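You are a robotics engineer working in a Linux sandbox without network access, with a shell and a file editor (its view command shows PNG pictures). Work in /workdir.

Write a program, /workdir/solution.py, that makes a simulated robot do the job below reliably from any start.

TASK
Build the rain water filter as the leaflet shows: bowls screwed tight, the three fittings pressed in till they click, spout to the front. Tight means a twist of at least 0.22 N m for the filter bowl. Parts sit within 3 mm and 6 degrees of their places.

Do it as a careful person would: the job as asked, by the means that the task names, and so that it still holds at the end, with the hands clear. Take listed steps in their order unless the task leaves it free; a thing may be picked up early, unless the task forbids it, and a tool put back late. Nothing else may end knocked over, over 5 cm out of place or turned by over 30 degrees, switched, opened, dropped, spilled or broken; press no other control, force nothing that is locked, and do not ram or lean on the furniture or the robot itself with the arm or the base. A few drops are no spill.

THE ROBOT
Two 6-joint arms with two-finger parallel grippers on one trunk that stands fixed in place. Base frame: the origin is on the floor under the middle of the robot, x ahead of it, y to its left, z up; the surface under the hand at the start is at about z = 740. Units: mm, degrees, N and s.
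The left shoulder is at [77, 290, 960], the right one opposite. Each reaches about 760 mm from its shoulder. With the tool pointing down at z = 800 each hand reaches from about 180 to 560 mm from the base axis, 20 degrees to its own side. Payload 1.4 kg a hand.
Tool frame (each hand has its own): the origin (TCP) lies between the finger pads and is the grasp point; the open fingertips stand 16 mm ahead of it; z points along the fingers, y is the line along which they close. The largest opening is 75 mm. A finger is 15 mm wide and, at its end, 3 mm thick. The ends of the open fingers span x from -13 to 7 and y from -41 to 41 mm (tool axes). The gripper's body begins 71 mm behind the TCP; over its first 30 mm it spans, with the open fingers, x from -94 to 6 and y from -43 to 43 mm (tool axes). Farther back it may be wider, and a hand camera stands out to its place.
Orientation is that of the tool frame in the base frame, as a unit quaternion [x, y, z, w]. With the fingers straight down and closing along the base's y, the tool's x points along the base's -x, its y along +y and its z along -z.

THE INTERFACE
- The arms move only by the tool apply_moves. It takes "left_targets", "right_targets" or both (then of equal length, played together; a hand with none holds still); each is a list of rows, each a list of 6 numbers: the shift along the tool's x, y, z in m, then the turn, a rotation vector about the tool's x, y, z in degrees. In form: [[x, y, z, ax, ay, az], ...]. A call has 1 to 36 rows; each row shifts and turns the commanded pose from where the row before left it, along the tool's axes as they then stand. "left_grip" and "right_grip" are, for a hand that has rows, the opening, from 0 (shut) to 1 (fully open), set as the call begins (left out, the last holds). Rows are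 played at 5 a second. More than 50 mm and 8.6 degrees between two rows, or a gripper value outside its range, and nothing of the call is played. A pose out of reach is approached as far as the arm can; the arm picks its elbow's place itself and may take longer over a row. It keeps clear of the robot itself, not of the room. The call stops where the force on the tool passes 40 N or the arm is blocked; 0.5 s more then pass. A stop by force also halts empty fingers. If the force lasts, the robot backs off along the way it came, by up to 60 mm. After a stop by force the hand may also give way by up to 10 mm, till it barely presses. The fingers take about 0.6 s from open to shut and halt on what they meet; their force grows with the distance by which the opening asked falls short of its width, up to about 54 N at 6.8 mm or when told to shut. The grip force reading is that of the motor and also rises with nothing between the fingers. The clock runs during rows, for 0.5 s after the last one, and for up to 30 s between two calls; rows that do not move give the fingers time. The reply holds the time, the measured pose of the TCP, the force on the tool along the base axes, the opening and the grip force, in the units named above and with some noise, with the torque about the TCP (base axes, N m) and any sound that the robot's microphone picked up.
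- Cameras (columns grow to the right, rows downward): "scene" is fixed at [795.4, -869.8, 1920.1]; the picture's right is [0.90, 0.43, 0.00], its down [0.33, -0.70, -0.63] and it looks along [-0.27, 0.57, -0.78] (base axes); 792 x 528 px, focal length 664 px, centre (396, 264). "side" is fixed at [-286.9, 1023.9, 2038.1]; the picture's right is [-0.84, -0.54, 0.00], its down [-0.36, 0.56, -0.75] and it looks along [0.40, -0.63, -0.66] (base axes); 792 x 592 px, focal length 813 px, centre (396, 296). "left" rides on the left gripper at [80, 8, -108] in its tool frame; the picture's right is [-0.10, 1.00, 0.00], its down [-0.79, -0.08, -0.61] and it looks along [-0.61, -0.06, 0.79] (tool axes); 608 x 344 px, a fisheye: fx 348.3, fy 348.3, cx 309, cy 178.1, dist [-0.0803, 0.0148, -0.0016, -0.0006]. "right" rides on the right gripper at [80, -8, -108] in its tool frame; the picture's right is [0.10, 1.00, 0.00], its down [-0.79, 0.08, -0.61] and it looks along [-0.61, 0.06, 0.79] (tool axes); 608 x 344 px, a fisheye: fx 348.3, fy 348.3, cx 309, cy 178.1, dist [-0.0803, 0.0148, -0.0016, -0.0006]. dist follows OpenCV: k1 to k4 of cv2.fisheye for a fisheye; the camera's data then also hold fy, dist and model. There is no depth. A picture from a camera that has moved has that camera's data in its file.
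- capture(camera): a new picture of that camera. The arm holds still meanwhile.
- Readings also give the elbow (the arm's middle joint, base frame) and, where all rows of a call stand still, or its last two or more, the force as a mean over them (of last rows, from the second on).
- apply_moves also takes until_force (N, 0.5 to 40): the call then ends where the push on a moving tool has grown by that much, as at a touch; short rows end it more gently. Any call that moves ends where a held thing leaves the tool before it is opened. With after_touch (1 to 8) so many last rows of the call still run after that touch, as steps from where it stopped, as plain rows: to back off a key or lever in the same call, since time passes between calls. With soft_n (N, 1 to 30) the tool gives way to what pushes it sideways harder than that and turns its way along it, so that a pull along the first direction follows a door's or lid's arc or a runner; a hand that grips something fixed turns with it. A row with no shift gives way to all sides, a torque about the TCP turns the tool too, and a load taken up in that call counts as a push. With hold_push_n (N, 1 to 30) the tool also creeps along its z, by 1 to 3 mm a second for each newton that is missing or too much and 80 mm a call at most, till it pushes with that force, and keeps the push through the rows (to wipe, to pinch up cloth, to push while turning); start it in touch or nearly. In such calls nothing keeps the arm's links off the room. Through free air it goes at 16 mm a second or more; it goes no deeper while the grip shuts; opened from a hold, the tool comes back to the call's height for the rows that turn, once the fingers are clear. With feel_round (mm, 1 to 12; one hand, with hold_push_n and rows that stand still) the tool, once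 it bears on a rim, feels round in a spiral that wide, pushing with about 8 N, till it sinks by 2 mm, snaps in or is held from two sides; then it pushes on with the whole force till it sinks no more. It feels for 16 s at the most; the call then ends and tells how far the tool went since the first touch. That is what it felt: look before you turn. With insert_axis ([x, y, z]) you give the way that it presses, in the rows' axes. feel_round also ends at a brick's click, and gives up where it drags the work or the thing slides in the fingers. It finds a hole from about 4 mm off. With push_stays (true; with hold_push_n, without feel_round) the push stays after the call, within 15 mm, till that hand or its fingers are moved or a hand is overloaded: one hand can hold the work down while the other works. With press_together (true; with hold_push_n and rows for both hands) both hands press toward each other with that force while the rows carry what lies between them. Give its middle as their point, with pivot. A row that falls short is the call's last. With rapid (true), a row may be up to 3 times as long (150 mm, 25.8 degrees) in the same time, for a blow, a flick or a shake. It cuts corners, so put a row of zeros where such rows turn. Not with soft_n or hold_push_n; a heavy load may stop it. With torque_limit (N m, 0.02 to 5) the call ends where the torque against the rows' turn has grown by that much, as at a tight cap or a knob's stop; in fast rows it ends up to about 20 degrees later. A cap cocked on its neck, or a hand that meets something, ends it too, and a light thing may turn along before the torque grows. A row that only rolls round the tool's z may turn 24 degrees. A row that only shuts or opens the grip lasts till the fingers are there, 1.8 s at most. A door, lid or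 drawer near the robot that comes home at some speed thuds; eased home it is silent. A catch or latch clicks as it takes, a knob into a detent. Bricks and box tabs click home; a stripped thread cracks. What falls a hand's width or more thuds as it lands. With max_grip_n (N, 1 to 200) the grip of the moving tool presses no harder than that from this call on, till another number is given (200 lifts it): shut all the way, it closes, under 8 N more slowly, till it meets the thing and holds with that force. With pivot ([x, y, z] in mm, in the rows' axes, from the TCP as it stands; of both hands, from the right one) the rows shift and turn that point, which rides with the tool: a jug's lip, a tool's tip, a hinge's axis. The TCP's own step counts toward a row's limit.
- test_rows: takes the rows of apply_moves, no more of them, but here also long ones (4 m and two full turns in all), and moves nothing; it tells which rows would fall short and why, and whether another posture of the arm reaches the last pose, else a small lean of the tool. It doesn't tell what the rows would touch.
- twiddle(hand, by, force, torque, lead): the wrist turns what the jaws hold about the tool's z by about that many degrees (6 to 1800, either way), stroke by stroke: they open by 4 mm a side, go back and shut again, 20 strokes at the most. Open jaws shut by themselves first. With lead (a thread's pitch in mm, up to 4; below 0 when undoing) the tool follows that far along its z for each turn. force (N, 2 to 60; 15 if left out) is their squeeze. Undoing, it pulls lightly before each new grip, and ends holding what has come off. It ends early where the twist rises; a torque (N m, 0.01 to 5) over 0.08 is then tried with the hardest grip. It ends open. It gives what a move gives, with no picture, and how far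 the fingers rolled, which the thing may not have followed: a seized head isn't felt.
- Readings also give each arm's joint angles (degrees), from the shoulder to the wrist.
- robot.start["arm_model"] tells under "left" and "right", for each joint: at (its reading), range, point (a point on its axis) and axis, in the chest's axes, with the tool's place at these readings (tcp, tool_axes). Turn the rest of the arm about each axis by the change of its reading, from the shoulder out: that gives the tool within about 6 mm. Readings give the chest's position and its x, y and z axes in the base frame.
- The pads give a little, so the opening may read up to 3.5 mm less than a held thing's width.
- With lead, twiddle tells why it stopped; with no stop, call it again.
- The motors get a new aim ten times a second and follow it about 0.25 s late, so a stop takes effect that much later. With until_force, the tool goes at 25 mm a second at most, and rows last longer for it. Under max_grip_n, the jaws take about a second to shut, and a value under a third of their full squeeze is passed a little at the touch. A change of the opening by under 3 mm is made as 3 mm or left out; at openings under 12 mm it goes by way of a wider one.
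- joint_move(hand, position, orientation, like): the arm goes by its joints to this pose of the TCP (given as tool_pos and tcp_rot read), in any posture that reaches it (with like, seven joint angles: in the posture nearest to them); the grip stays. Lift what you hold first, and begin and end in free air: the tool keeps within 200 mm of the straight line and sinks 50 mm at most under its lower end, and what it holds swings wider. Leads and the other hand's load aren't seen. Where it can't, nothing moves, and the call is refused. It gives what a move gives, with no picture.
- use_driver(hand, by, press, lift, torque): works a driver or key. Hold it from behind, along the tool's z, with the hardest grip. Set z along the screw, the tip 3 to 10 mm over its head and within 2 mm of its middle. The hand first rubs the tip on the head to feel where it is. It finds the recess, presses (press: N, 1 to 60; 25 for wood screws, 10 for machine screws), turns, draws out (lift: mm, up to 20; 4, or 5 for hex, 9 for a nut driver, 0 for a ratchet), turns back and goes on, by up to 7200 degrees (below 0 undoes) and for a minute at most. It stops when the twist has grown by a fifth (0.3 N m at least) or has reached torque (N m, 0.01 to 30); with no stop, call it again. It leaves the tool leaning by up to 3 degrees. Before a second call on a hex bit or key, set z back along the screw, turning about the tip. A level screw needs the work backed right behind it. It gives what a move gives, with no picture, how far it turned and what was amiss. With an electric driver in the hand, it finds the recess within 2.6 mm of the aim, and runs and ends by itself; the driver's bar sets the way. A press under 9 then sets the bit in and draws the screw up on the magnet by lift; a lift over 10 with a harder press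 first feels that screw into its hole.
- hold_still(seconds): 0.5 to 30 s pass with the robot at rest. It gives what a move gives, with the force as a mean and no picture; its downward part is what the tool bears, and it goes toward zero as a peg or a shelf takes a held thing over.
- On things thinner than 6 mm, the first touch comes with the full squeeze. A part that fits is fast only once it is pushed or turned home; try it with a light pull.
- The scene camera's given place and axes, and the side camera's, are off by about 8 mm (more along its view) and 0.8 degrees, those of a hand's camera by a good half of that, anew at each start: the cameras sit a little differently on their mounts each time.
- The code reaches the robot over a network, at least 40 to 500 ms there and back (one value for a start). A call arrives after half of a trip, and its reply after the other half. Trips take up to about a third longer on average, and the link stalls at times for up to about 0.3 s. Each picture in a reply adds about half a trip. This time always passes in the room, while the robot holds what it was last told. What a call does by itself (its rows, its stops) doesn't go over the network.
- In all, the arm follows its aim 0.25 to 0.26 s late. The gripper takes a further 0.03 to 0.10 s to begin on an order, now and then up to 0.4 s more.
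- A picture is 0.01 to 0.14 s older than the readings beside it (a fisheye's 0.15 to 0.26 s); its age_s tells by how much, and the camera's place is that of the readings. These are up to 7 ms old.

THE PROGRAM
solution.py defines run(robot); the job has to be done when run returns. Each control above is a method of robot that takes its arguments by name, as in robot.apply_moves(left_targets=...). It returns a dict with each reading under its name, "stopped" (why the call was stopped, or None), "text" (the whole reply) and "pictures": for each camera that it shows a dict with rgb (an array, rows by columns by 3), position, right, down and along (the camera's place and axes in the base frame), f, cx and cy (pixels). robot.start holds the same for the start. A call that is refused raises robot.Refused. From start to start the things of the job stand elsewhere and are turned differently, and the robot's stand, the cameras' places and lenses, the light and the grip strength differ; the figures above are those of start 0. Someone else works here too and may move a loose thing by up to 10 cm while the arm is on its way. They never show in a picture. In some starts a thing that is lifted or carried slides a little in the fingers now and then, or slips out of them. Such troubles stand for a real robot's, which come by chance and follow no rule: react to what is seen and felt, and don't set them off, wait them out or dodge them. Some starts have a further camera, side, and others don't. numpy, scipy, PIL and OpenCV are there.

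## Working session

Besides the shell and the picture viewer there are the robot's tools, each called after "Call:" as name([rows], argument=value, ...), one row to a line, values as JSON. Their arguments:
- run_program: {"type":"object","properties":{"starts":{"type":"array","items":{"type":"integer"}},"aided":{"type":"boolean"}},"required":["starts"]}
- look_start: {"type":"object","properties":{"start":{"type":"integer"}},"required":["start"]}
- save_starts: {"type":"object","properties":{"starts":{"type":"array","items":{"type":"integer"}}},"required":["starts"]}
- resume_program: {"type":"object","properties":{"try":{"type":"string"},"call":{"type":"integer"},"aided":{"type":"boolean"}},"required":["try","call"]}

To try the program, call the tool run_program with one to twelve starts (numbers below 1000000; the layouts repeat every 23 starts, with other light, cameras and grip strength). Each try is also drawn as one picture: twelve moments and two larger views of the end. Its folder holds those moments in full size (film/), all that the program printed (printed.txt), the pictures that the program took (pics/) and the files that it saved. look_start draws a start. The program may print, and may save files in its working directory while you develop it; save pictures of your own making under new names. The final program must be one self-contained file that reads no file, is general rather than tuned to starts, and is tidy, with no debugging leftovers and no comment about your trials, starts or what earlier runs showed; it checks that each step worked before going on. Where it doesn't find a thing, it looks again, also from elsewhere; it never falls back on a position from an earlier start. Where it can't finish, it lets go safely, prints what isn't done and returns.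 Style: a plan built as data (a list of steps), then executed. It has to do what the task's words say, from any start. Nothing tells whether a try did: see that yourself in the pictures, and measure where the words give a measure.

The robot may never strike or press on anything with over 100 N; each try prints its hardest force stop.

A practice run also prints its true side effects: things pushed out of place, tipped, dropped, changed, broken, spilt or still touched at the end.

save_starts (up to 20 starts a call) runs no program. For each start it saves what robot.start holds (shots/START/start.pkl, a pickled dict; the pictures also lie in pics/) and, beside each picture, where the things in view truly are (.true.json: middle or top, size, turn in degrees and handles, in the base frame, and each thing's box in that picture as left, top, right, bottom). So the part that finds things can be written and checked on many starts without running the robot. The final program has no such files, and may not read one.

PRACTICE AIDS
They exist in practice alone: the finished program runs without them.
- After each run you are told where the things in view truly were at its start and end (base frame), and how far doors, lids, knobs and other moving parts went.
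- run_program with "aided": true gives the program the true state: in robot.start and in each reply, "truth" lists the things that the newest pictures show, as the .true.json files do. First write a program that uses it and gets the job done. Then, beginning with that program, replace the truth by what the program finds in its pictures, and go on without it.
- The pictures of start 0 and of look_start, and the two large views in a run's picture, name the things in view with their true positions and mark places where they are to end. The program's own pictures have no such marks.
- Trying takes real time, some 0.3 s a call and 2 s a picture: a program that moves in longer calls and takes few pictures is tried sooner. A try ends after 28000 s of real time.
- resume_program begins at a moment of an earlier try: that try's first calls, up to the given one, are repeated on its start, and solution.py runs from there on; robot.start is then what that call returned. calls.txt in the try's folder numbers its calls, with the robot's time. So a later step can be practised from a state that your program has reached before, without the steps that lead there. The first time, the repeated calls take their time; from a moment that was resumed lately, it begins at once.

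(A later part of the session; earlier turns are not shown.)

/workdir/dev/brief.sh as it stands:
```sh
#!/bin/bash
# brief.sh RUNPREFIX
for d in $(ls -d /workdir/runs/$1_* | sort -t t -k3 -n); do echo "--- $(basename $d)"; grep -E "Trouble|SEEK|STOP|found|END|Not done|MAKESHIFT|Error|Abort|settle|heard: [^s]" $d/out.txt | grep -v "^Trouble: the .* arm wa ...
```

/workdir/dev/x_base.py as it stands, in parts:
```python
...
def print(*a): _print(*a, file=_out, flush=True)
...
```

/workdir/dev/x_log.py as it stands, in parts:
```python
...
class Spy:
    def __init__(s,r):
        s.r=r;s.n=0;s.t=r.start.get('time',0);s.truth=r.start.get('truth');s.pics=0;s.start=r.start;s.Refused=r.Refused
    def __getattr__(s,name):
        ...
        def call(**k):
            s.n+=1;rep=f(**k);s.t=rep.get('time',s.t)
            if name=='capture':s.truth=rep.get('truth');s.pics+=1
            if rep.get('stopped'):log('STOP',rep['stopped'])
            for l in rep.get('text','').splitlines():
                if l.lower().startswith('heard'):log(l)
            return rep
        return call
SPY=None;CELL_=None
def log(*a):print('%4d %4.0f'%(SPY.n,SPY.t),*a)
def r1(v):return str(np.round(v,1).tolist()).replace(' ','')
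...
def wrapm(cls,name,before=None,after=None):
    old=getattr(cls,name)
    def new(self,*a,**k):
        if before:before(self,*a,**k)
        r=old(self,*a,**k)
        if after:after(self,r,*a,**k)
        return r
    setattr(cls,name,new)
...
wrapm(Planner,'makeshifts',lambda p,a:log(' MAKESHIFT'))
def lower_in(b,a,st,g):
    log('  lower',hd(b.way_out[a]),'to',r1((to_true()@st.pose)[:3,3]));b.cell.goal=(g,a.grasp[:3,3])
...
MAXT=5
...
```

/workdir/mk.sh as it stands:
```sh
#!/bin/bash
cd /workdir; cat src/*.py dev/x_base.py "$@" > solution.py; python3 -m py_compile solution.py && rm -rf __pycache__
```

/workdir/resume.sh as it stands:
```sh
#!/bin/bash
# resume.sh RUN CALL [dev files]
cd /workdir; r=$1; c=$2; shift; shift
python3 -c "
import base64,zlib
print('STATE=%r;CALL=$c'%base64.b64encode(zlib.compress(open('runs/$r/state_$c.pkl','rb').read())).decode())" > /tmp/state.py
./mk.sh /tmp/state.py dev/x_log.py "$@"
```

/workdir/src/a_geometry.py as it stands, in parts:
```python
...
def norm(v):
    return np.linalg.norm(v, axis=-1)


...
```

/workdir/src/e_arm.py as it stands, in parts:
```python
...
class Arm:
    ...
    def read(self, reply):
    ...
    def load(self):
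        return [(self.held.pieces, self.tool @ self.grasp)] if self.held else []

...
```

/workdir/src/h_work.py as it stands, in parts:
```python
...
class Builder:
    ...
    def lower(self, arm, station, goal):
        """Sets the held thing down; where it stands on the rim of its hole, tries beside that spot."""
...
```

Call:
run_program(starts=[1,3,5,7,8,9], aided=true)

```text
start 1: the program ran to its end; ended at 1662 s after 683 calls; force stops 0; side effects: none; picture: runs/020_start1/film.png
truly, at the start (base frame, mm): rubber seal middle [332.0, 123.0, 759.0], turned -80.0 degrees; pleated cartridge middle [598.0, 166.0, 781.0], turned -166.0 degrees; rubber seal middle [348.0, 35.0, 759.0], turned -80.0 degrees; carbon cartridge middle [502.0, 228.0, 781.0], turned 58.0 degrees; rubber seal middle [364.0, -54.0, 759.0], turned -80.0 degrees; resin cartridge middle [365.0, 237.0, 781.0], turned 167.0 degrees; filter bowl middle [677.0, -335.0, 768.0], turned -106.0 degrees; filter bowl middle [484.0, -554.0, 768.0], turned -132.0 degrees; filter bowl middle [569.0, -439.0, 768.0], turned 176.0 degrees; hose tail middle [305.0, -297.0, 750.0], turned -23.0 degrees; pressure gauge middle [465.0, -49.0, 760.0], turned 119.0 degrees; outlet spout middle [387.0, -412.0, 775.0], turned -25.0 degrees; seal rest middle [348.0, 35.0, 748.0], turned -80.0 degrees; fittings holder middle [390.0, -327.0, 751.0], turned -85.0 degrees
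truly, at the end (base frame, mm): rubber seal middle [540.0, -55.0, 775.0], turned -112.0 degrees; pleated cartridge middle [539.0, -55.0, 813.0], turned 169.0 degrees; rubber seal middle [539.0, -245.0, 775.0], turned 178.0 degrees; carbon cartridge middle [540.0, -151.0, 813.0], turned -3.0 degrees; rubber seal middle [540.0, -150.0, 775.0], turned -168.0 degrees; resin cartridge middle [540.0, -244.0, 813.0], turned 111.0 degrees; filter bowl middle [540.0, -245.0, 827.0], turned -138.0 degrees; filter bowl middle [540.0, -55.0, 827.0], turned 170.0 degrees; filter bowl middle [540.0, -150.0, 827.0], turned 26.0 degrees; hose tail middle [540.0, 57.0, 798.0], turned 167.0 degrees; pressure gauge middle [540.0, 10.0, 794.0], turned 3.0 degrees; outlet spout middle [519.0, -318.0, 800.0], turned -91.0 degrees; fittings holder middle [390.0, -327.0, 751.0], turned -85.0 degrees

start 3: the program ran to its end; ended at 2010 s after 860 calls; force stops 1, the hardest at 40 N; side effects: none; picture: runs/020_start3/film.png
truly, at the start (base frame, mm): rubber seal middle [307.0, 69.0, 759.0], turned -91.0 degrees; pleated cartridge middle [343.0, 227.0, 781.0], turned 33.0 degrees; rubber seal middle [306.0, -21.0, 759.0], turned -91.0 degrees; carbon cartridge middle [512.0, 236.0, 781.0], turned -149.0 degrees; rubber seal middle [304.0, -111.0, 759.0], turned -91.0 degrees; resin cartridge middle [615.0, 51.0, 781.0], turned -35.0 degrees; filter bowl middle [597.0, -422.0, 789.0], turned -84.0 degrees; filter bowl middle [567.0, -514.0, 768.0], turned -160.0 degrees; filter bowl middle [463.0, -410.0, 768.0], turned -70.0 degrees; hose tail middle [447.0, -43.0, 750.0], turned -55.0 degrees; pressure gauge middle [473.0, -201.0, 760.0], turned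 135.0 degrees; outlet spout middle [330.0, -402.0, 748.0], turned -58.0 degrees; seal rest middle [306.0, -21.0, 748.0], turned -91.0 degrees; fittings holder middle [370.0, -310.0, 751.0], turned -90.0 degrees
truly, at the end (base frame, mm): rubber seal middle [540.0, -150.0, 775.0], turned -57.0 degrees; pleated cartridge middle [540.0, -54.0, 813.0], turned 1.0 degrees; rubber seal middle [539.0, -245.0, 775.0], turned -8.0 degrees; carbon cartridge middle [540.0, -150.0, 813.0], turned -156.0 degrees; rubber seal middle [540.0, -55.0, 775.0], turned 178.0 degrees; resin cartridge middle [540.0, -245.0, 813.0], turned -59.0 degrees; filter bowl middle [540.0, -55.0, 827.0], turned -100.0 degrees; filter bowl middle [540.0, -245.0, 827.0], turned -142.0 degrees; filter bowl middle [540.0, -149.0, 827.0], turned 103.0 degrees; hose tail middle [447.0, -43.0, 750.0], turned -55.0 degrees; pressure gauge middle [473.0, -201.0, 760.0], turned 135.0 degrees; outlet spout middle [330.0, -402.0, 748.0], turned -58.0 degrees; fittings holder middle [370.0, -310.0, 751.0], turned -90.0 degrees; leaflet middle [790.0, -188.0, 873.0], turned -95.0 degrees; seal rest middle [304.0, -13.0, 748.0], turned -91.0 degrees

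start 5: the program ran to its end; ended at 1668 s after 689 calls; force stops 0; side effects: none; picture: runs/020_start5/film.png
truly, at the start (base frame, mm): rubber seal middle [307.0, 184.0, 759.0], turned -103.0 degrees; pleated cartridge middle [616.0, 183.0, 781.0], turned -6.0 degrees; rubber seal middle [288.0, 96.0, 759.0], turned -103.0 degrees; carbon cartridge middle [494.0, 346.0, 781.0], turned 59.0 degrees; rubber seal middle [268.0, 8.0, 759.0], turned -103.0 degrees; resin cartridge middle [393.0, 334.0, 781.0], turned 2.0 degrees; filter bowl middle [518.0, -267.0, 789.0], turned -96.0 degrees; filter bowl middle [473.0, -389.0, 768.0], turned -21.0 degrees; filter bowl middle [427.0, -270.0, 768.0], turned 76.0 degrees; hose tail middle [404.0, 148.0, 750.0], turned 154.0 degrees; pressure gauge middle [346.0, -380.0, 760.0], turned 142.0 degrees; outlet spout middle [245.0, -225.0, 748.0], turned 51.0 degrees; fittings holder middle [320.0, -160.0, 751.0], turned -90.0 degrees; seal rest middle [288.0, 96.0, 748.0], turned -103.0 degrees
truly, at the end (base frame, mm): rubber seal middle [490.0, 0.0, 775.0], turned -22.0 degrees; pleated cartridge middle [490.0, 95.0, 813.0], turned -16.0 degrees; rubber seal middle [489.0, -95.0, 775.0], turned -141.0 degrees; carbon cartridge middle [490.0, 0.0, 813.0], turned -5.0 degrees; rubber seal middle [490.0, 94.0, 775.0], turned -17.0 degrees; resin cartridge middle [490.0, -95.0, 813.0], turned 22.0 degrees; filter bowl middle [490.0, 95.0, 827.0], turned -103.0 degrees; filter bowl middle [490.0, -95.0, 827.0], turned -115.0 degrees; filter bowl middle [490.0, 0.0, 827.0], turned 170.0 degrees; hose tail middle [490.0, 207.0, 798.0], turned 91.0 degrees; pressure gauge middle [490.0,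 160.0, 794.0], turned 166.0 degrees; outlet spout middle [469.0, -170.0, 800.0], turned -84.0 degrees; fittings holder middle [320.0, -160.0, 751.0], turned -90.0 degrees; seal rest middle [287.0, 94.0, 748.0], turned -103.0 degrees

start 7: the program ran to its end; ended at 2668 s after 1135 calls; force stops 0; side effects: none; picture: runs/020_start7/film.png
truly, at the start (base frame, mm): rubber seal middle [268.0, 176.0, 759.0], turned -83.0 degrees; pleated cartridge middle [455.0, 228.0, 781.0], turned -114.0 degrees; rubber seal middle [280.0, 87.0, 759.0], turned -83.0 degrees; carbon cartridge middle [585.0, 170.0, 781.0], turned 162.0 degrees; rubber seal middle [291.0, -2.0, 759.0], turned -83.0 degrees; resin cartridge middle [564.0, 9.0, 781.0], turned 42.0 degrees; filter bowl middle [530.0, -380.0, 789.0], turned -90.0 degrees; filter bowl middle [493.0, -494.0, 768.0], turned 143.0 degrees; filter bowl middle [446.0, -376.0, 768.0], turned 72.0 degrees; hose tail middle [588.0, -404.0, 750.0], turned -126.0 degrees; pressure gauge middle [371.0, -507.0, 760.0], turned -54.0 degrees; outlet spout middle [377.0, -307.0, 748.0], turned 82.0 degrees; seal rest middle [280.0, 87.0, 748.0], turned -83.0 degrees; fittings holder middle [320.0, -260.0, 751.0], turned -90.0 degrees; leaflet middle [748.0, -122.0, 873.0], turned -86.0 degrees
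truly, at the end (base frame, mm): rubber seal middle [489.0, -5.0, 775.0], turned -8.0 degrees; pleated cartridge middle [490.0, -6.0, 813.0], turned -150.0 degrees; rubber seal middle [491.0, -100.0, 775.0], turned -110.0 degrees; carbon cartridge middle [490.0, -100.0, 813.0], turned 128.0 degrees; rubber seal middle [490.0, -196.0, 775.0], turned 156.0 degrees; resin cartridge middle [490.0, -195.0, 813.0], turned 22.0 degrees; filter bowl middle [490.0, -5.0, 827.0], turned -100.0 degrees; filter bowl middle [490.0, -195.0, 827.0], turned -34.0 degrees; filter bowl middle [490.0, -99.0, 827.0], turned 141.0 degrees; hose tail middle [588.0, -404.0, 750.0], turned -126.0 degrees; pressure gauge middle [371.0, -507.0, 760.0], turned -54.0 degrees; outlet spout middle [377.0, -307.0, 748.0], turned 82.0 degrees; fittings holder middle [320.0, -260.0, 751.0], turned -90.0 degrees; leaflet middle [748.0, -122.0, 873.0], turned -86.0 degrees; seal rest middle [280.0, 76.0, 748.0], turned -82.0 degrees

start 8: the program ran to its end; ended at 1998 s after 748 calls; force stops 0; side effects: none; picture: runs/020_start8/film.png
truly, at the start (base frame, mm): rubber seal middle [320.0, 222.0, 759.0], turned -82.0 degrees; pleated cartridge middle [427.0, 255.0, 781.0], turned 169.0 degrees; rubber seal middle [333.0, 133.0, 759.0], turned -82.0 degrees; carbon cartridge middle [496.0, 363.0, 781.0], turned 34.0 degrees; rubber seal middle [347.0, 44.0, 759.0], turned -82.0 degrees; resin cartridge middle [555.0, 263.0, 781.0], turned 17.0 degrees; filter bowl middle [600.0, -338.0, 789.0], turned -80.0 degrees; filter bowl middle [637.0, -439.0, 768.0], turned 168.0 degrees; filter bowl middle [465.0, -327.0, 789.0], turned -79.0 degrees; hose tail middle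 [427.0, 83.0, 750.0], turned 24.0 degrees; pressure gauge middle [607.0, -233.0, 760.0], turned -47.0 degrees; outlet spout middle [393.0, -408.0, 748.0], turned 163.0 degrees; fittings holder middle [370.0, -210.0, 751.0], turned -90.0 degrees; seal rest middle [333.0, 133.0, 748.0], turned -82.0 degrees
truly, at the end (base frame, mm): rubber seal middle [540.0, 45.0, 775.0], turned 111.0 degrees; pleated cartridge middle [539.0, 45.0, 813.0], turned 146.0 degrees; rubber seal middle [540.0, -49.0, 775.0], turned -96.0 degrees; carbon cartridge middle [541.0, -50.0, 813.0], turned -6.0 degrees; rubber seal middle [540.0, -145.0, 775.0], turned -97.0 degrees; resin cartridge middle [540.0, -144.0, 813.0], turned 9.0 degrees; filter bowl middle [540.0, -50.0, 827.0], turned -94.0 degrees; filter bowl middle [540.0, -145.0, 827.0], turned -100.0 degrees; filter bowl middle [540.0, 45.0, 827.0], turned -88.0 degrees; hose tail middle [540.0, 157.0, 799.0], turned 147.0 degrees; pressure gauge middle [540.0, 110.0, 794.0], turned -138.0 degrees; outlet spout middle [519.0, -218.0, 800.0], turned -90.0 degrees; fittings holder middle [370.0, -210.0, 751.0], turned -90.0 degrees; seal rest middle [335.0, 134.0, 748.0], turned -82.0 degrees

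start 9: the program ran to its end; ended at 1305 s after 495 calls; force stops 0; side effects: fb bowl1 is still touched; picture: runs/020_start9/film.png
truly, at the start (base frame, mm): rubber seal middle [349.0, 260.0, 759.0], turned -76.0 degrees; pleated cartridge middle [629.0, 204.0, 781.0], turned -161.0 degrees; rubber seal middle [370.0, 173.0, 759.0], turned -76.0 degrees; carbon cartridge middle [395.0, 371.0, 781.0], turned -39.0 degrees; rubber seal middle [392.0, 85.0, 759.0], turned -76.0 degrees; resin cartridge middle [547.0, 248.0, 781.0], turned 117.0 degrees; filter bowl middle [635.0, -348.0, 789.0], turned -108.0 degrees; filter bowl middle [550.0, -492.0, 768.0], turned 92.0 degrees; filter bowl middle [461.0, -358.0, 768.0], turned 19.0 degrees; hose tail middle [435.0, -141.0, 750.0], turned -5.0 degrees; pressure gauge middle [636.0, 2.0, 760.0], turned 97.0 degrees; outlet spout middle [377.0, -227.0, 748.0], turned -21.0 degrees; seal rest middle [370.0, 173.0, 748.0], turned -76.0 degrees; fittings holder middle [359.0, -132.0, 751.0], turned -57.0 degrees
truly, at the end (base frame, mm): rubber seal middle [540.0, 45.0, 775.0], turned 123.0 degrees; pleated cartridge middle [540.0, 44.0, 813.0], turned -168.0 degrees; rubber seal middle [540.0, -50.0, 775.0], turned -100.0 degrees; carbon cartridge middle [540.0, -51.0, 813.0], turned -143.0 degrees; rubber seal middle [540.0, -144.0, 775.0], turned -105.0 degrees; resin cartridge middle [540.0, -145.0, 813.0], turned 82.0 degrees; filter bowl middle [540.0, 45.0, 827.0], turned -108.0 degrees; filter bowl middle [540.0, -50.0, 827.0], turned 170.0 degrees; filter bowl middle [540.0, -145.0, 827.0], turned 177.0 degrees; hose tail middle [435.0, -141.0, 750.0], turned -5.0 degrees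; pressure gauge middle [405.0, -40.0, 753.0], turned -147.0 degrees; outlet spout middle [377.0, -227.0, 748.0], turned -21.0 degrees; leaflet middle [807.0, -49.0, 873.0], turned -98.0 degrees; fittings holder middle [359.0, -132.0, 751.0], turned -57.0 degrees; seal rest middle [367.0, 170.0, 748.0], turned -76.0 degrees
```

```bash
cd /workdir; dev/brief.sh 020 30
```

```text
--- 020_start1
  84  227    settle [[0.7,0.3,2.8],[-0.0,-0.8,2.4],[0.3,-1.8,2.4],[1.1,0.4,2.4]] F [0.9,-0.7,5.8]
Trouble: the bowl is not where it was.
 274  679  SEEK bowl at[571,-441,770] tilt91 | true-est[-53.1,21.0,-0.9] tilt91 13/178
 284  705   found at[519,-421,769] tilt91 | true-est[-1.1,1.0,-0.5] tilt91 218/350
 541 1321    settle [[-0.9,-4.1,5.0],[-5.6,-1.9,1.9],[-2.1,-1.5,1.0],[-3.0,-1.4,0.9]] F [0.2,0.1,3.0]
 553 1346  SEEK hose tail at[405,-160,750] tilt90 | true-est[13.0,-1.0,0.2] tilt90 1/62
 559 1367   found at[417,-161,750] tilt90 | true-est[1.0,0.1,0.4] tilt90 121/135
 576 1417    settle [[0.0,1.7,-1.7],[-0.2,0.9,0.0],[-1.1,-0.9,-0.9],[-1.2,0.2,-3.1]] F [-1.9,1.1,2.2]
 620 1525    settle [[-0.6,0.6,-0.5],[-0.9,0.5,-2.7],[-2.0,0.7,-4.0],[1.3,-1.0,2.3]] F [0.1,1.0,1.8]
 661 1622    settle [[1.3,-2.4,-0.8],[-0.3,-2.1,-0.5],[-1.3,-1.8,1.9],[1.1,-2.3,0.5]] F [0.6,-0.2,2.8]
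 683 1662 END pics 86 cpu93
--- 020_start3
 108  284    settle [[-0.9,0.9,-2.0],[-0.8,-1.1,-1.9],[-2.0,-1.6,-0.9],[-1.8,1.4,-1.4]] F [0.7,-0.9,3.0]
 282  700    settle [[-1.5,3.7,-3.5],[-3.9,1.0,-5.2],[-3.8,2.7,-4.8],[2.8,-1.0,0.5]] F [-0.0,0.9,2.7]
 296  738    settle [[1.3,-1.2,-1.7],[-2.2,-1.6,-2.3],[-2.1,-1.0,-2.0],[2.1,3.4,0.4]] F [-3.7,-2.1,4.0]
 302  747  SEEK bowl at[540,-150,836] tilt0 | true-est[-1.0,1.0,-9.1] tilt0 3/128
 309  763   found at[539,-150,827] tilt0 | true-est[-0.4,0.6,-0.5] tilt0 235/419
Trouble: the bowl is not screwed home.
 472 1125    settle [[-21.5,42.6,75.0],[-22.0,42.1,74.9],[-22.4,41.2,74.6],[-23.1,40.5,74.6]] F [3.7,1.1,0.9]
Trouble: the fingers have not got the bowl.
 478 1135  SEEK bowl at[540,-150,827] tilt0 | true-est[1.0,0.2,0.5] tilt0 7/18
 484 1148   found at[541,-150,826] tilt0 | true-est[0.1,-0.3,0.8] tilt0 244/413
 490 1168    settle [[6.6,3.4,22.6],[6.2,2.0,18.8],[5.3,3.9,16.3],[4.8,4.4,14.5]] F [0.6,-1.3,2.9]
Trouble: the bowl is not screwed home.
 649 1523    settle [[-40.5,1.2,-7.1],[-37.6,6.2,-7.6],[-35.8,8.7,-8.0],[-34.0,9.3,-8.4]] F [-10.0,3.2,9.6]
Trouble: the fingers have not got the bowl.
 655 1533  SEEK bowl at[568,-516,771] tilt91 | true-est[-0.5,1.5,-2.5] tilt91 68/211
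 661 1551   found at[583,-502,769] tilt91 | true-est[-1.6,2.1,-1.1] tilt91 27/364
 666 1565 STOP stopped in row 8 (right hand): the force on the tool passed its limit at 40 N (the readings are from after the stop)
 671 1572  SEEK bowl at[582,-503,769] tilt91 | true-est[-1.1,2.6,-1.1] tilt91 85/212
 678 1590   found at[585,-502,769] tilt91 | true-est[-1.6,1.3,-1.4] tilt91 272/432
 693 1632    settle [[-0.1,-1.0,-5.2],[1.7,-0.2,-0.3],[-1.8,0.9,-0.3],[-1.8,1.1,-2.7]] F [-2.0,0.5,1.3]
 698 1647    settle [[-0.9,1.1,-1.5],[-0.9,0.5,-1.3],[0.1,2.3,-0.2],[0.3,3.4,-0.3]] F [2.1,0.2,2.9]
Trouble: the bowl is not screwed home.
    if b.troubles>MAXT:raise Abort()
<run_path>.Abort
 860 2010 END pics 76 cpu77
--- 020_start5
 113  297    settle [[-0.9,0.8,-7.5],[-0.7,1.0,-7.0],[-0.9,1.2,-4.8],[-0.7,3.5,2.8]] F [2.8,-1.5,1.9]
 155  392    settle [[1.7,1.5,1.7],[-1.1,-0.7,-0.0],[0.7,0.9,1.2],[-1.4,0.3,-2.4]] F [-0.8,1.4,3.1]
Trouble: the bowl is not where it was.
 167  418  SEEK bowl at[519,-268,790] tilt0 | true-est[-0.8,1.0,-0.7] tilt0 33/151
 173  434   found at[519,-268,790] tilt0 | true-est[-0.5,0.9,-0.7] tilt0 241/501
 312  775  SEEK bowl at[490,0,836] tilt0 | true-est[0.0,0.0,-0.1] tilt0 34/139
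 318  789   found at[490,0,835] tilt0 | true-est[0.2,-0.4,0.7] tilt0 216/422
 429 1056  SEEK bowl at[490,-95,836] tilt0 | true-est[0.0,0.0,-0.1] tilt0 34/139
 435 1071   found at[490,-95,835] tilt0 | true-est[-0.3,0.4,0.8] tilt0 230/422
 581 1424    settle [[-3.1,-5.6,0.1],[-2.8,-5.3,-2.6],[-3.3,-3.4,-3.2],[-0.6,-4.3,-3.0]] F [-2.8,-7.0,4.2]
 631 1540    settle [[-1.5,-2.4,2.1],[-1.4,-0.2,2.0],[-1.4,0.1,2.0],[-1.8,0.3,2.0]] F [-0.5,-3.4,10.3]
 689 1668 END pics 87 cpu88
--- 020_start7
 197  503    settle [[-1.1,-0.8,-0.9],[2.4,1.8,3.3],[2.2,0.9,1.7],[-1.2,-0.7,-3.1]] F [-1.8,-2.4,2.2]
Trouble: something has moved near the bowl.
 285  706  SEEK hose tail at[585,-416,750] tilt90 | true-est[3.3,12.3,0.5] tilt90 8/51
 292  726   found at[588,-407,752] tilt90 | true-est[-0.2,3.4,-1.7] tilt90 28/138
 305  765    settle [[-3.4,-2.8,-7.8],[-1.2,0.6,-2.5]] F [1.6,-0.4,3.7]
 316  788  SEEK bowl at[490,-100,836] tilt0 | true-est[0.0,0.0,-9.1] tilt0 1/118
 323  804   found at[490,-101,827] tilt0 | true-est[0.2,0.1,-0.2] tilt0 250/420
Trouble: the bowl is not screwed home.
Trouble: the bowl is not screwed home.
 652 1559    settle [[-1.7,-6.6,-0.2],[-4.2,-5.5,-4.0],[-1.5,-3.9,-3.3],[-1.4,-2.1,-2.0]] F [2.9,-0.5,1.4]
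Trouble: the bowl is not screwed home.
Trouble: the bowl is not screwed home.
Trouble: the bowl is not screwed home.
    if b.troubles>MAXT:raise Abort()
<run_path>.Abort
1135 2668 END pics 76 cpu83
--- 020_start8
  94  275    settle [[-2.0,1.8,1.8],[0.2,0.8,2.5],[0.2,1.1,2.5],[-0.4,-0.1,2.5]] F [0.1,1.5,7.9]
 187  532    settle [[-4.4,-2.8,-2.7],[-0.1,-1.2,-3.1]] F [11.8,9.8,1.8]
Trouble: the bowl is not where it was.
 422 1133  SEEK bowl at[640,-441,769] tilt91 | true-est[-2.8,2.3,-1.0] tilt91 42/180
 428 1150   found at[639,-441,770] tilt91 | true-est[-1.9,1.9,-2.4] tilt91 285/439
Trouble: the bowl is not where it was.
 432 1160  SEEK bowl at[639,-441,770] tilt91 | true-est[-1.9,1.9,-2.4] tilt91 52/175
 438 1177   found at[639,-441,770] tilt91 | true-est[-1.7,2.2,-2.3] tilt91 293/434
 583 1570    settle [[0.4,4.8,-0.3],[2.0,3.1,-0.3],[0.5,1.7,-0.2],[2.1,2.7,-0.2]] F [-1.5,-1.9,3.2]
 592 1596    settle [[0.7,2.0,1.0],[-0.8,0.6,-1.1],[-2.0,-0.7,-0.3],[-1.5,1.3,-2.2]] F [-1.0,1.5,3.1]
 612 1640 STOP stopped in row 3 (left hand): the arm was blocked (hand on something outside)
 613 1642 STOP stopped in row 6 (left hand): the arm was blocked (hand on something outside)
 641 1721    settle [[-5.0,4.3,1.4],[-3.9,2.8,0.3],[-2.4,2.0,0.9],[-2.7,-1.0,-1.3]] F [-1.4,-1.6,2.0]
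 657 1767    settle [[1.3,-4.1,3.7],[-1.7,-1.6,0.3],[-1.8,-1.6,0.6],[-0.8,-2.7,0.2]] F [1.2,-0.7,3.3]
 666 1797    settle [[-1.9,-2.3,-3.7],[0.7,-1.7,2.0],[0.0,-2.5,2.4],[-2.3,-2.1,-2.2]] F [-3.2,0.5,1.7]
 704 1891    settle [[-0.3,3.7,-0.3],[0.2,1.4,-0.6],[0.6,1.1,-0.5],[3.9,-0.5,0.5]] F [-1.6,1.7,2.2]
 748 1998 END pics 88 cpu84
--- 020_start9
  91  261    settle [[2.0,1.0,2.3],[0.6,-1.5,2.0],[0.7,-0.6,1.8],[0.9,2.7,1.5]] F [1.4,0.1,4.3]
 120  336    settle [[1.8,-1.0,3.5],[-1.6,-2.8,1.4],[-3.5,1.1,-1.8],[2.9,-1.4,0.8]] F [0.0,0.9,3.2]
 200  550    settle [[-1.6,-1.6,-4.2],[-2.0,-1.4,-5.9],[-1.4,-0.3,-3.5]] F [12.5,10.1,2.1]
 322  881  SEEK bowl at[540,-50,836] tilt0 | true-est[0.0,0.0,-0.1] tilt0 39/167
 328  897   found at[540,-50,835] tilt0 | true-est[-0.2,-0.5,1.1] tilt0 234/421
 442 1200  SEEK bowl at[540,-145,836] tilt0 | true-est[0.0,0.0,-9.1] tilt0 12/158
 448 1216   found at[540,-145,827] tilt0 | true-est[0.2,0.2,-0.4] tilt0 215/410
 454 1239    settle [[5.4,2.2,-10.4],[1.7,0.2,-7.4],[1.1,0.4,-8.7],[7.7,3.8,35.4]] F [8.0,1.1,13.6]
Trouble: the fingers have not got the bowl.
 460 1252  SEEK bowl at[540,-145,827] tilt0 | true-est[0.2,0.2,-0.4] tilt0 10/25
 487 1294   found at[546,-216,767] tilt91 | true-est[-5.9,71.5,59.8] tilt0 8/11
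Trouble: there is no grasp for the bowl.
Trouble: there is no grasp for the bowl.
Trouble: there is no grasp for the bowl.
Trouble: there is no grasp for the bowl.
Trouble: there is no grasp for the bowl.
    if b.troubles>MAXT:raise Abort()
<run_path>.Abort
 495 1305 END pics 77 cpu74
```

```bash
cd /workdir; f(){ awk -v a=$2 -v b=$3 '$1+0>=a && $1+0<=b' runs/020_start$1/out.txt | cut -c1-200; echo; }; f 3 280 315; f 7 295 330; f 9 420 460; grep -h -A3 -E "inhand" runs/020_start{1,5,8}/out.txt runs/019*/out.txt | grep -E -B2 "to \[.*786.8\]" | grep -E "inhand.* o5" | cut -c1-170 | head -30
```

```text
 282  700    settle [[-1.5,3.7,-3.5],[-3.9,1.0,-5.2],[-3.8,2.7,-4.8],[2.8,-1.0,0.5]] F [-0.0,0.9,2.7]
 283  702   gripped 54.9 miss [2.9,-1.4,0.3] 
 287  715   inhand [1.3] [-0.6,-0.0,-1.8] 71/212 72/210 o54.9 at[533,-150,915] tilt3 | true-est[2.9,-1.0,-1.8] tilt3 bias None
 287  715   lower r q[26,41,131,-72,118,4] tilt82 roll0 o75 to [540.0,-150.0,786.8]
 296  738    settle [[1.3,-1.2,-1.7],[-2.2,-1.6,-2.3],[-2.1,-1.0,-2.0],[2.1,3.4,0.4]] F [-3.7,-2.1,4.0]
 297  740    down [3.0,3.7,4.7] F [-1.4,-1.4,5.2]
 302  747  SEEK bowl at[540,-150,836] tilt0 | true-est[-1.0,1.0,-9.1] tilt0 3/128
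 309  763   found at[539,-150,827] tilt0 | true-est[-0.4,0.6,-0.5] tilt0 235/419
 309  763   confirm at[539,-150,827] tilt0 | true-est[-0.4,0.6,-0.5] tilt0 235/419
 309  763 == screw bowl -10.0 cpu53
 311  773   aim at[540,-150,827] tilt0 | true-est[-1.0,1.0,-0.5] tilt0 23/34
 315  783   gripped 55.1 miss [0.3,0.5,-1.2] r q[13,56,55,64,63,-76] tilt30 roll0 o75

 299  746   gripped 55.1 miss [2.0,-0.2,0.5] 
 303  759   inhand [4.3] [0.0,-0.4,-2.5] 47/155 53/163 o55.1 at[482,-102,915] tilt6 | true-est[1.2,-0.1,-2.9] tilt2 bias None
 303  759   lower r q[35,34,131,-53,123,6] tilt75 roll0 o75 to [490.0,-100.0,786.8]
 305  765    settle [[-3.4,-2.8,-7.8],[-1.2,0.6,-2.5]] F [1.6,-0.4,3.7]
 311  780    down [0.4,-2.2,2.6] F [-4.2,-2.5,6.2]
 316  788  SEEK bowl at[490,-100,836] tilt0 | true-est[0.0,0.0,-9.1] tilt0 1/118
 323  804   found at[490,-101,827] tilt0 | true-est[0.2,0.1,-0.2] tilt0 250/420
 323  804   confirm at[490,-101,827] tilt0 | true-est[0.2,0.1,-0.2] tilt0 250/420
 323  804 == screw bowl -10.0 cpu58
 325  815   aim at[490,-100,827] tilt0 | true-est[-0.0,-1.0,-0.2] tilt0 250/420
 328  822   gripped 55.5 miss [-1.2,-0.8,0.1] r q[22,50,63,62,69,-72] tilt22 roll0 o75

 424 1151   gripped 54.7 miss [-0.6,1.4,-1.0] 
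 428 1166   inhand [-2.3] [1.2,0.5,0.1] 61/185 58/181 o54.7 at[539,-149,919] tilt2 | true-est[-3.1,-1.7,-0.7] tilt1 bias None
 428 1166   lower r q[26,33,132,-61,114,6] tilt74 roll0 o75 to [540.0,-145.0,786.8]
 437 1193    down [0.7,-0.1,1.6] F [1.0,-0.8,4.1]
 442 1200  SEEK bowl at[540,-145,836] tilt0 | true-est[0.0,0.0,-9.1] tilt0 12/158
 448 1216   found at[540,-145,827] tilt0 | true-est[0.2,0.2,-0.4] tilt0 215/410
 448 1216   confirm at[540,-145,827] tilt0 | true-est[0.2,0.2,-0.4] tilt0 215/410
 448 1216 == screw bowl -105.0 cpu66
 450 1227   aim at[540,-145,827] tilt0 | true-est[-0.0,0.0,-0.4] tilt0 10/25
 454 1239    settle [[5.4,2.2,-10.4],[1.7,0.2,-7.4],[1.1,0.4,-8.7],[7.7,3.8,35.4]] F [8.0,1.1,13.6]
 455 1243  recover
 460 1252 == place bowl -105.0 cpu69
 460 1252  SEEK bowl at[540,-145,827] tilt0 | true-est[0.2,0.2,-0.4] tilt0 10/25

 170  434   inhand [-1.0] [1.1,-0.0,-0.4] 72/188 74/183 o55.0 at[533,-53,917] tilt1 | true-est[-0.2,-0.6,-1.2] tilt2 bias None
 309  776   inhand [-2.0] [-0.3,-0.2,0.9] 69/175 70/175 o55.0 at[538,-150,923] tilt2 | true-est[1.7,1.7,-0.6] tilt0 bias [1.1,-0.8,0.6]
 424 1044   inhand [0.5] [-1.8,0.0,-1.4] 66/162 64/155 o54.8 at[538,-242,917] tilt1 | true-est[3.0,-1.9,-5.2] tilt3 bias None
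 182  465   inhand [-4.0] [1.5,0.2,-4.0] 58/194 77/206 o54.2 at[482,99,932] tilt4 | true-est[1.4,-1.8,-0.9] tilt1 bias None
 184  467   inhand [-0.7] [0.3,0.0,-0.4] 89/206 94/206 o54.2 at[488,94,922] tilt0 | true-est[2.1,-0.9,-1.3] tilt5 bias None
 299  747   inhand [0.3] [1.8,0.0,0.6] 41/183 57/173 o54.9 at[489,-1,917] tilt1 | true-est[-1.1,-0.5,-1.0] tilt2 bias None
 416 1028   inhand [1.2] [0.6,-0.0,0.9] 91/265 91/267 o54.6 at[490,-98,918] tilt2 | true-est[1.6,-4.9,-3.5] tilt1 bias None
 185  526   inhand [-2.5] [0.4,-0.4,-0.5] 78/194 77/192 o54.3 at[533,48,919] tilt2 | true-est[1.0,-0.5,-0.8] tilt1 bias None
 316  851   inhand [-0.7] [0.3,0.1,0.2] 64/209 67/209 o54.6 at[536,-48,924] tilt0 | true-est[-1.2,-0.7,0.2] tilt1 bias None
 447 1204   inhand [-0.5] [1.2,-0.0,-3.2] 71/155 77/157 o55.2 at[539,-148,923] tilt2 | true-est[1.1,-1.6,-2.5] tilt3 bias None
 449 1207   inhand [0.0] [0.4,0.0,-0.7] 85/155 83/154 o55.2 at[542,-147,919] tilt1 | true-est[1.1,-1.0,-3.5] tilt2 bias None
 171  454   inhand [-1.1] [-0.4,-0.1,0.6] 82/197 82/199 o54.9 at[486,-52,924] tilt1 | true-est[1.2,0.4,0.8] tilt0 bias [0.5,0.2,0.5]
 279  721   inhand [-1.0] [0.1,0.2,0.8] 88/205 98/202 o54.9 at[485,-154,916] tilt1 | true-est[0.9,0.1,1.1] tilt1 bias [1.0,-0.1,0.9]
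 391  996   inhand [-7.8] [0.0,0.1,-4.0] 29/165 53/140 o54.9 at[483,-245,912] tilt7 | true-est[1.1,-0.2,-1.6] tilt2 bias None
 393  999   inhand [0.9] [0.2,-0.4,-0.3] 64/147 64/146 o54.9 at[486,-248,921] tilt1 | true-est[2.1,1.7,-1.9] tilt8 bias None
 177  479   inhand [-3.0] [1.0,-0.1,0.1] 86/196 87/199 o55.2 at[534,-102,916] tilt2 | true-est[0.8,-0.7,0.2] tilt2 bias None
 290  763   inhand [-0.1] [-0.7,-0.1,0.9] 68/150 78/150 o55.0 at[539,-200,919] tilt1 | true-est[0.7,-1.0,-4.0] tilt2 bias None
 407 1052   inhand [0.5] [-0.3,0.2,1.5] 115/252 110/247 o54.5 at[539,-292,921] tilt1 | true-est[3.1,3.5,-1.0] tilt1 bias None
 195  517   inhand [-2.2] [-0.2,0.0,-0.7] 71/201 70/198 o54.4 at[486,-1,924] tilt2 | true-est[2.5,0.2,-0.4] tilt1 bias [0.7,0.2,1.1]
 306  792   inhand [-2.0] [-0.8,-0.1,-0.1] 109/194 111/196 o55.0 at[486,-97,919] tilt1 | true-est[2.0,0.3,-0.9] tilt1 bias [0.5,-0.0,0.4]
 416 1058   inhand [-1.6] [-1.1,-0.2,-0.9] 105/203 107/202 o55.0 at[492,-196,931] tilt2 | true-est[1.6,0.2,-0.3] tilt1 bias [0.1,-0.0,-0.1]
 177  480   inhand [0.0] [0.0,0.0,0.0] 18/198 21/182 o54.0 at[539,-1,929] tilt0 | true-est[-0.2,-0.0,-24.3] tilt1 bias None
 291  771   inhand [-0.9] [0.9,-0.2,0.4] 75/196 76/190 o54.7 at[539,-95,919] tilt0 | true-est[0.2,1.2,1.3] tilt1 bias [0.8,-0.4,0.7]
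 404 1058   inhand [-2.0] [-1.5,-0.1,-0.0] 81/159 81/162 o55.1 at[545,-200,929] tilt3 | true-est[2.6,-1.3,-2.5] tilt2 bias None
```

```bash
cd /workdir; sed -n 111,176p src/a_geometry.py; ls runs/020_start9/state_4* runs/020_start3/state_[3-6]*; awk '$1+0>=455 && $1+0<=495' runs/020_start3/out.txt | cut -c1-170 | head -20
```

```text
    T[:3, :3] = np.c_[np.cross(y, z), y, z]
    return T


def grid(*axes):
    return [a.ravel() for a in np.meshgrid(*axes, indexing='ij')]


# ---------------------------------------------------------------- kinematics

SIDE = {'left': 1.0, 'right': -1.0}
Q_LOW = np.array([-148.0, -88, 2, -88, 2, -118])
Q_HIGH = np.array([173.0, 118, 175, 88, 178, 118])
DOWN = ry(180.0)
WRIST = np.array([-44.0, 0.0, -166.3])


def links(hand, q):
    """The frames of the six joints and of the tool."""
    s = SIDE[hand]
    q = np.moveaxis(np.asarray(q, float), -1, 0)
    out = [shift(60, 300 * s, 960) @ rz(-s * q[0])]
    for move in (shift(20, 0, 0) @ ry(q[1]), shift(0, 0, 264) @ ry(q[2] - 90), shift(245, 0, 60) @ ry(q[3] - 90),
                 shift(0, 0, -74) @ rx(s * (q[4] - 90)), rz(s * q[5]), shift(WRIST) @ DOWN):
        out.append(out[-1] @ move)
    return out


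def forward(hand, q):
    return links(hand, q)[-1]


def jacobian(hand, q):
    """The tool's shift (mm) and turn (rad) in the base axes for a radian of each joint."""
    s, L = SIDE[hand], np.array(links(hand, q))
    axes = L[np.arange(6), :3, [2, 1, 1, 1, 0, 2]] * np.array([-s, 1, 1, 1, s, s])[:, None]
    return np.vstack([np.cross(axes, L[6, :3, 3] - L[:6, :3, 3]).T, axes.T])


def inverse(hand, T):
    """The joint angles for tool poses; not a number where they are out of reach."""
    s = SIDE[hand]
    w = apply(T, WRIST) - (60, 300 * s, 960)
    swing = heading(w)
    M = rz(-swing) @ T @ DOWN
    pitch = np.arctan2(M[..., 0, 2], M[..., 2, 2])
    r = norm(w[..., :2]) - 20 + 74 * np.sin(pitch)
    z = w[..., 2] + 74 * np.cos(pitch)
    upper, fore = 264.0, math.hypot(245, 60)
    c = (r * r + z * z - upper ** 2 - fore ** 2) / (2 * upper * fore)
    bend = np.arccos(np.where(np.abs(c) <= 1, c, np.nan))
    shoulder = np.degrees(np.arctan2(r, z) - np.arctan2(fore * np.sin(bend), upper + fore * np.cos(bend)))
    elbow = np.degrees(bend + math.atan2(60, 245))
    return np.stack([-s * swing, shoulder, elbow, wrap(np.degrees(pitch) + 180 - shoulder - elbow),
                     90 - s * np.degrees(np.arcsin(np.clip(M[..., 1, 2], -1, 1))),
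                     s * np.degrees(np.arctan2(M[..., 1, 0], M[..., 1, 1]))], -1)


def leeway(q):
    """How far a posture is from a joint's end or the stretched elbow."""
    room = np.minimum(np.minimum(q - Q_LOW, Q_HIGH - q).min(-1), (q[..., 2] - 25) / 2)
    return np.nan_to_num(room, nan=-99.0)


def tool_pose(point, azimuth, tilt):
    """Fingers closing level, pointing down and by tilt towards the azimuth."""
runs/020_start3/state_309.pkl
runs/020_start3/state_44.pkl
runs/020_start3/state_465.pkl
runs/020_start3/state_478.pkl
runs/020_start3/state_484.pkl
runs/020_start3/state_63.pkl
runs/020_start3/state_642.pkl
runs/020_start3/state_655.pkl
runs/020_start3/state_671.pkl
runs/020_start9/state_417.pkl
runs/020_start9/state_448.pkl
runs/020_start9/state_46.pkl
runs/020_start9/state_460.pkl
runs/020_start9/state_489.pkl
runs/020_start9/state_491.pkl
runs/020_start9/state_493.pkl
runs/020_start9/state_495.pkl
 463 1116  recover
 465 1118 == place bowl -10.0 cpu57
 465 1118 == screw bowl -10.0 cpu57
 468 1122   aim at[540,-150,827] tilt0 | true-est[1.0,-0.0,0.2] tilt0 7/18
 472 1125    settle [[-21.5,42.6,75.0],[-22.0,42.1,74.9],[-22.4,41.2,74.6],[-23.1,40.5,74.6]] F [3.7,1.1,0.9]
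 473 1129  recover
 478 1135 == place bowl -10.0 cpu59
 478 1135  SEEK bowl at[540,-150,827] tilt0 | true-est[1.0,0.2,0.5] tilt0 7/18
 484 1148   found at[541,-150,826] tilt0 | true-est[0.1,-0.3,0.8] tilt0 244/413
 484 1148 == screw bowl -10.0 cpu62
 486 1158   aim at[540,-150,827] tilt0 | true-est[1.0,0.0,0.2] tilt0 22/35
 490 1168    settle [[6.6,3.4,22.6],[6.2,2.0,18.8],[5.3,3.9,16.3],[4.8,4.4,14.5]] F [0.6,-1.3,2.9]
 491 1170   gripped 55.4 miss [0.4,4.9,11.3] r q[13,56,55,64,63,-76] tilt30 roll0 o75
```

```bash
cd /workdir; python3 - <<'E'
s=open('dev/x_log.py').read()
s=s.replace("""                if l.lower().startswith('heard'):log(l)
""","""                if l.lower().startswith('heard'):log(l)
                elif name!='capture' and not rep.get('stopped') and not l.startswith(('left_','right_','time','chest','truth')) and l[:25] not in s.said:log('TEXT',l[:300]);s.said.add(l[:25])
""").replace("s.r=r;s.n=0;","s.r=r;s.n=0;s.said=set();")
s=s.replace("def lower_in(","""def played(a,r,aims,*x,**k):
    d=a.aim-a.reading
    if VERB or (np.abs(d).max()>5 and norm(a.force)<9):log('   OFF',a.hand[0],'aim',r1(a.aim),'d',r1(d),'F',r1(a.force),len(aims))
VERB=False
wrapm(Arm,'play',None,played)
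def lower_in(""",1)
open('dev/x_log.py','w').write(s)
E
cat > /tmp/x.py <<'E'
VERB=True;MAXT=0
E
./resume.sh 020_start3 465 /tmp/x.py
```

```text
(no output)
```

Call:
resume_program(try="020_start3", call=465, aided=true)

```text
start 3: the program ran to its end; ended at 1130 s after 5 calls; force stops 1, the hardest at 40 N; side effects: fb bowl0 is still touched; picture: runs/021_start3/film.png
truly, at the start (base frame, mm): rubber seal middle [307.0, 69.0, 759.0], turned -91.0 degrees; pleated cartridge middle [343.0, 227.0, 781.0], turned 33.0 degrees; rubber seal middle [306.0, -21.0, 759.0], turned -91.0 degrees; carbon cartridge middle [512.0, 236.0, 781.0], turned -149.0 degrees; rubber seal middle [304.0, -111.0, 759.0], turned -91.0 degrees; resin cartridge middle [615.0, 51.0, 781.0], turned -35.0 degrees; filter bowl middle [597.0, -422.0, 789.0], turned -84.0 degrees; filter bowl middle [567.0, -514.0, 768.0], turned -160.0 degrees; filter bowl middle [463.0, -410.0, 768.0], turned -70.0 degrees; hose tail middle [447.0, -43.0, 750.0], turned -55.0 degrees; pressure gauge middle [473.0, -201.0, 760.0], turned 135.0 degrees; outlet spout middle [330.0, -402.0, 748.0], turned -58.0 degrees; seal rest middle [306.0, -21.0, 748.0], turned -91.0 degrees; fittings holder middle [370.0, -310.0, 751.0], turned -90.0 degrees
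truly, at the end (base frame, mm): rubber seal middle [540.0, -151.0, 775.0], turned -45.0 degrees; pleated cartridge middle [540.0, -54.0, 813.0], turned 1.0 degrees; rubber seal middle [540.0, -244.0, 775.0], turned 177.0 degrees; carbon cartridge middle [540.0, -150.0, 813.0], turned -156.0 degrees; rubber seal middle [540.0, -55.0, 775.0], turned 178.0 degrees; resin cartridge middle [540.0, -244.0, 813.0], turned -59.0 degrees; filter bowl middle [540.0, -55.0, 827.0], turned -100.0 degrees; filter bowl middle [567.0, -514.0, 768.0], turned -160.0 degrees; filter bowl middle [541.0, -150.0, 827.0], turned -166.0 degrees; hose tail middle [447.0, -43.0, 750.0], turned -55.0 degrees; pressure gauge middle [473.0, -201.0, 760.0], turned 135.0 degrees; outlet spout middle [330.0, -402.0, 748.0], turned -58.0 degrees; fittings holder middle [370.0, -310.0, 751.0], turned -90.0 degrees; seal rest middle [304.0, -13.0, 748.0], turned -91.0 degrees; leaflet middle [790.0, -188.0, 873.0], turned -95.0 degrees
```

```bash
cd /workdir; cut -c1-330 runs/021_start3/out.txt | head -24
```

```text
 466 1118 == clear hose tail 197.0 cpu1
 466 1118 == clear gauge 150.0 cpu1
 466 1118 == clear spout -178.0 cpu2
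 466 1118 == place seal -105.0 cpu3
 466 1118 == place seal 85.0 cpu3
 466 1118 == place seal -10.0 cpu3
 466 1118 == place resin cartridge -105.0 cpu3
 466 1118 == place pleated cartridge 85.0 cpu3
 466 1118 == place carbon cartridge -10.0 cpu3
 466 1118 == place bowl 85.0 cpu3
 466 1118 == screw bowl 85.0 cpu3
 467 1124 TEXT right hand out of reach, approached as far as the arm can: row 1 (row 1: joint 4 at its end (1 is at the shoulder); short by 7.0 mm and 1.0 degrees)
 467 1124 TEXT right joints allow a turn about the tool's z of: [30.0, 0.0]
 468 1127    OFF r aim [20.3,61.8,33.8,71.3,56.7,-65.7] d [-4.5,15.1,-36.6,18.7,-56.5,-131.4] F [5.4,1.5,5.5] 40
 469 1127   aim at[539,-52,827] tilt0 | true-est[0.6,-2.8,-0.3] tilt0 14/37
 470 1130 STOP stopped in row 9 (right hand): the force on the tool passed its limit at 40 N (the readings are from after the stop); the commanded pose is now the measured one
Trouble: the right arm was stopped: stopped in row 9 (right hand): the force on the tool passed its limit at 40 N (the readings are from after the stop); the commanded pose is now the measured one.
 470 1130  recover
Traceback (most recent call last):
  File "solution.py", line 2215, in run
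    try:_run(SPY)
        ~~~~^^^^^
  File "solution.py", line 2087, in run
    if not attempt(build, builder):
```

```bash
cd /workdir; python3 - <<'E'
import pickle,numpy as np
np.set_printoptions(precision=1,suppress=True,linewidth=200)
for r,ns in (('020_start3',(309,465,478,484,642,655)),('020_start9',(417,448,460))):
  for n in ns:
    a=pickle.load(open(f'runs/{r}/state_{n}.pkl','rb'))['arms']['right'];print(r,n,a['aim'],a['reading'],a['synced'],a['trim'],a['lag'][1],a['lag'][-1])
st=pickle.load(open('shots/0/start.pkl','rb'));print([j['range'] for j in st['arm_model']['right']['joints']] if 'joints' in st['arm_model']['right'] else st['arm_model']['right'])
E
sed -n 455,470p runs/020_start3/calls.txt;  sed -n 440,456p runs/020_start9/calls.txt | tr '\n' ';'
```

```text
020_start3 309 [18.2 52.7 37.9 81.1 92.8  7.3] [17.9 51.1 39.7 79.4 92.3  6.9] True [0. 0. 0. 0. 0. 0.] [0.3 0.7 0.7 0.8 0.3 0.6] [-0.6 -2.  -0.9 -1.5 -0.7 -0.8]
020_start3 465 [ 25.5  55.9  37.8  84.  112.3  83.6] [ 24.8  58.1  30.6  87.2 111.3  83.5] True [0. 0. 0. 0. 0. 0.] [0.5 0.9 0.7 0.8 0.5 0.5] [-0.6 -2.  -0.9 -1.  -0.7 -0.8]
020_start3 478 [ 23.8  57.8  34.6  85.8 110.7  89.1] [ 23.8  57.2  35.   86.2 109.3  94.9] True [0. 0. 0. 0. 0. 0.] [-0.6 -0.1  1.7  0.8 -0.5 -0.5] [-0.6 -2.  -0.9 -2.  -0.7 -0.8]
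020_start3 484 [17.3 51.  41.8 78.1 92.   6.2] [16.5 43.8 51.4 71.7 90.2 12.1] True [0. 0. 0. 0. 0. 0.] [-0.6 -0.1  1.7  0.8 -0.5 -0.5] [-0.6 -2.  -0.9 -2.  -0.7 -0.8]
020_start3 642 [ 25.1  55.8  37.9  83.9 112.3  81.6] [ 23.7  53.7  36.5  85.5 109.6  87.3] True [0. 0. 0. 0. 0. 0.] [ 0.   0.9  0.7  0.8  0.5 -1.5] [-0.6 -2.  -0.9 -1.  -0.7 -0.8]
020_start3 655 [-34.4  32.  116.7 -26.1  53.8 -31.6] [-36.   29.4 130.3 -40.2  55.3 -24.7] True [0. 0. 0. 0. 0. 0.] [ 0.   2.  -0.3  0.8  0.5 -1.5] [ 0.4 -2.  -0.9  0.1 -0.6 -1.8]
020_start9 417 [ 21.4  53.4  45.7  61.2  54.4 -62.7] [ 21.1  53.4  44.7  61.2  53.8 -62.8] True [0. 0. 0. 0. 0. 0.] [0.7 0.9 1.1 0.8 0.8 0.6] [-0.5 -1.9 -1.2 -1.5 -0.7 -0.6]
020_start9 448 [18.3 46.4 46.  74.7 90.4  5.5] [18.1 47.2 42.8 76.1 89.8  5.2] True [0. 0. 0. 0. 0. 0.] [0.6 0.6 1.8 0.8 0.9 0.6] [-0.5 -1.9 -1.2 -2.5 -0.5 -0.6]
020_start9 460 [ 18.6  56.5  28.8  84.4  75.3 -70.8] [ 18.3  59.9  24.9  78.6  74.8 -71. ] True [0. 0. 0. 0. 0. 0.] [ 0.6 -0.1  2.7  0.8  0.9  0.4] [-0.5 -1.9 -1.2 -2.7 -0.5 -0.6]
{'at': [26.39, 7.8, 0.0, 97.62, 74.43, 89.42, 26.1], 'range': [[-148.0, 173.0], [-88.0, 118.0], [0.0, 0.0], [2.0, 175.0], [-88.0, 88.0], [2.0, 178.0], [-118.0, 118.0]], 'point': [[60.0, -300.0, -40.9], [77.9, -291.1, 0.0], [77.9, -291.1, 0.0], [110.0, -275.2, 261.6], [335.9, -163.1, 254.3], [371.4, -145.5, 180.4], [336.0, -162.7, 145.0]], 'axis': [[0.0, 0.0, 1.0], [-0.4444, 0.8958, 0.0], [0.0, 0.0, 0.0], [-0.4444, 0.8958, 0.0], [-0.4444, 0.8958, 0.0], [-0.8958, -0.4444, -0.0028], [-0.002, 0.0103, -0.9999]], 'slides': [False, False, False, False, False, False, False], 'tcp': [291.7, -161.6, 14.1], 'tool_axes': [[-1.0, -0.0051, 0.002], [-0.0051, 0.9999, 0.0103], [-0.002, 0.0103, -0.9999]]}
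455 1094.7 s apply_moves
456 1095.7 s apply_moves
457 1097.9 s apply_moves
458 1099.0 s apply_moves
459 1102.4 s apply_moves
460 1108.1 s apply_moves
461 1108.1 s capture
462 1116.0 s apply_moves
463 1116.0 s capture
464 1117.3 s apply_moves
465 1118.3 s apply_moves
466 1120.9 s apply_moves
467 1121.7 s apply_moves
468 1121.8 s capture
469 1122.8 s apply_moves
470 1123.6 s apply_moves
440 1196.8 s apply_moves;441 1200.5 s apply_moves;442 1200.8 s capture;443 1207.8 s apply_moves;444 1208.1 s capture;445 1212.3 s apply_moves;446 1212.6 s capture;447 1215.8 s apply_moves;448 1216.2 s capture;449 1226.8 s apply_moves;450 1227.2 s capture;451 1230.2 s apply_moves;452 1233.0 s apply_moves;453 1235.9 s apply_moves;454 1238.7 s apply_moves;455 1242.6 s apply_moves;456 1243.8 s apply_moves;
```

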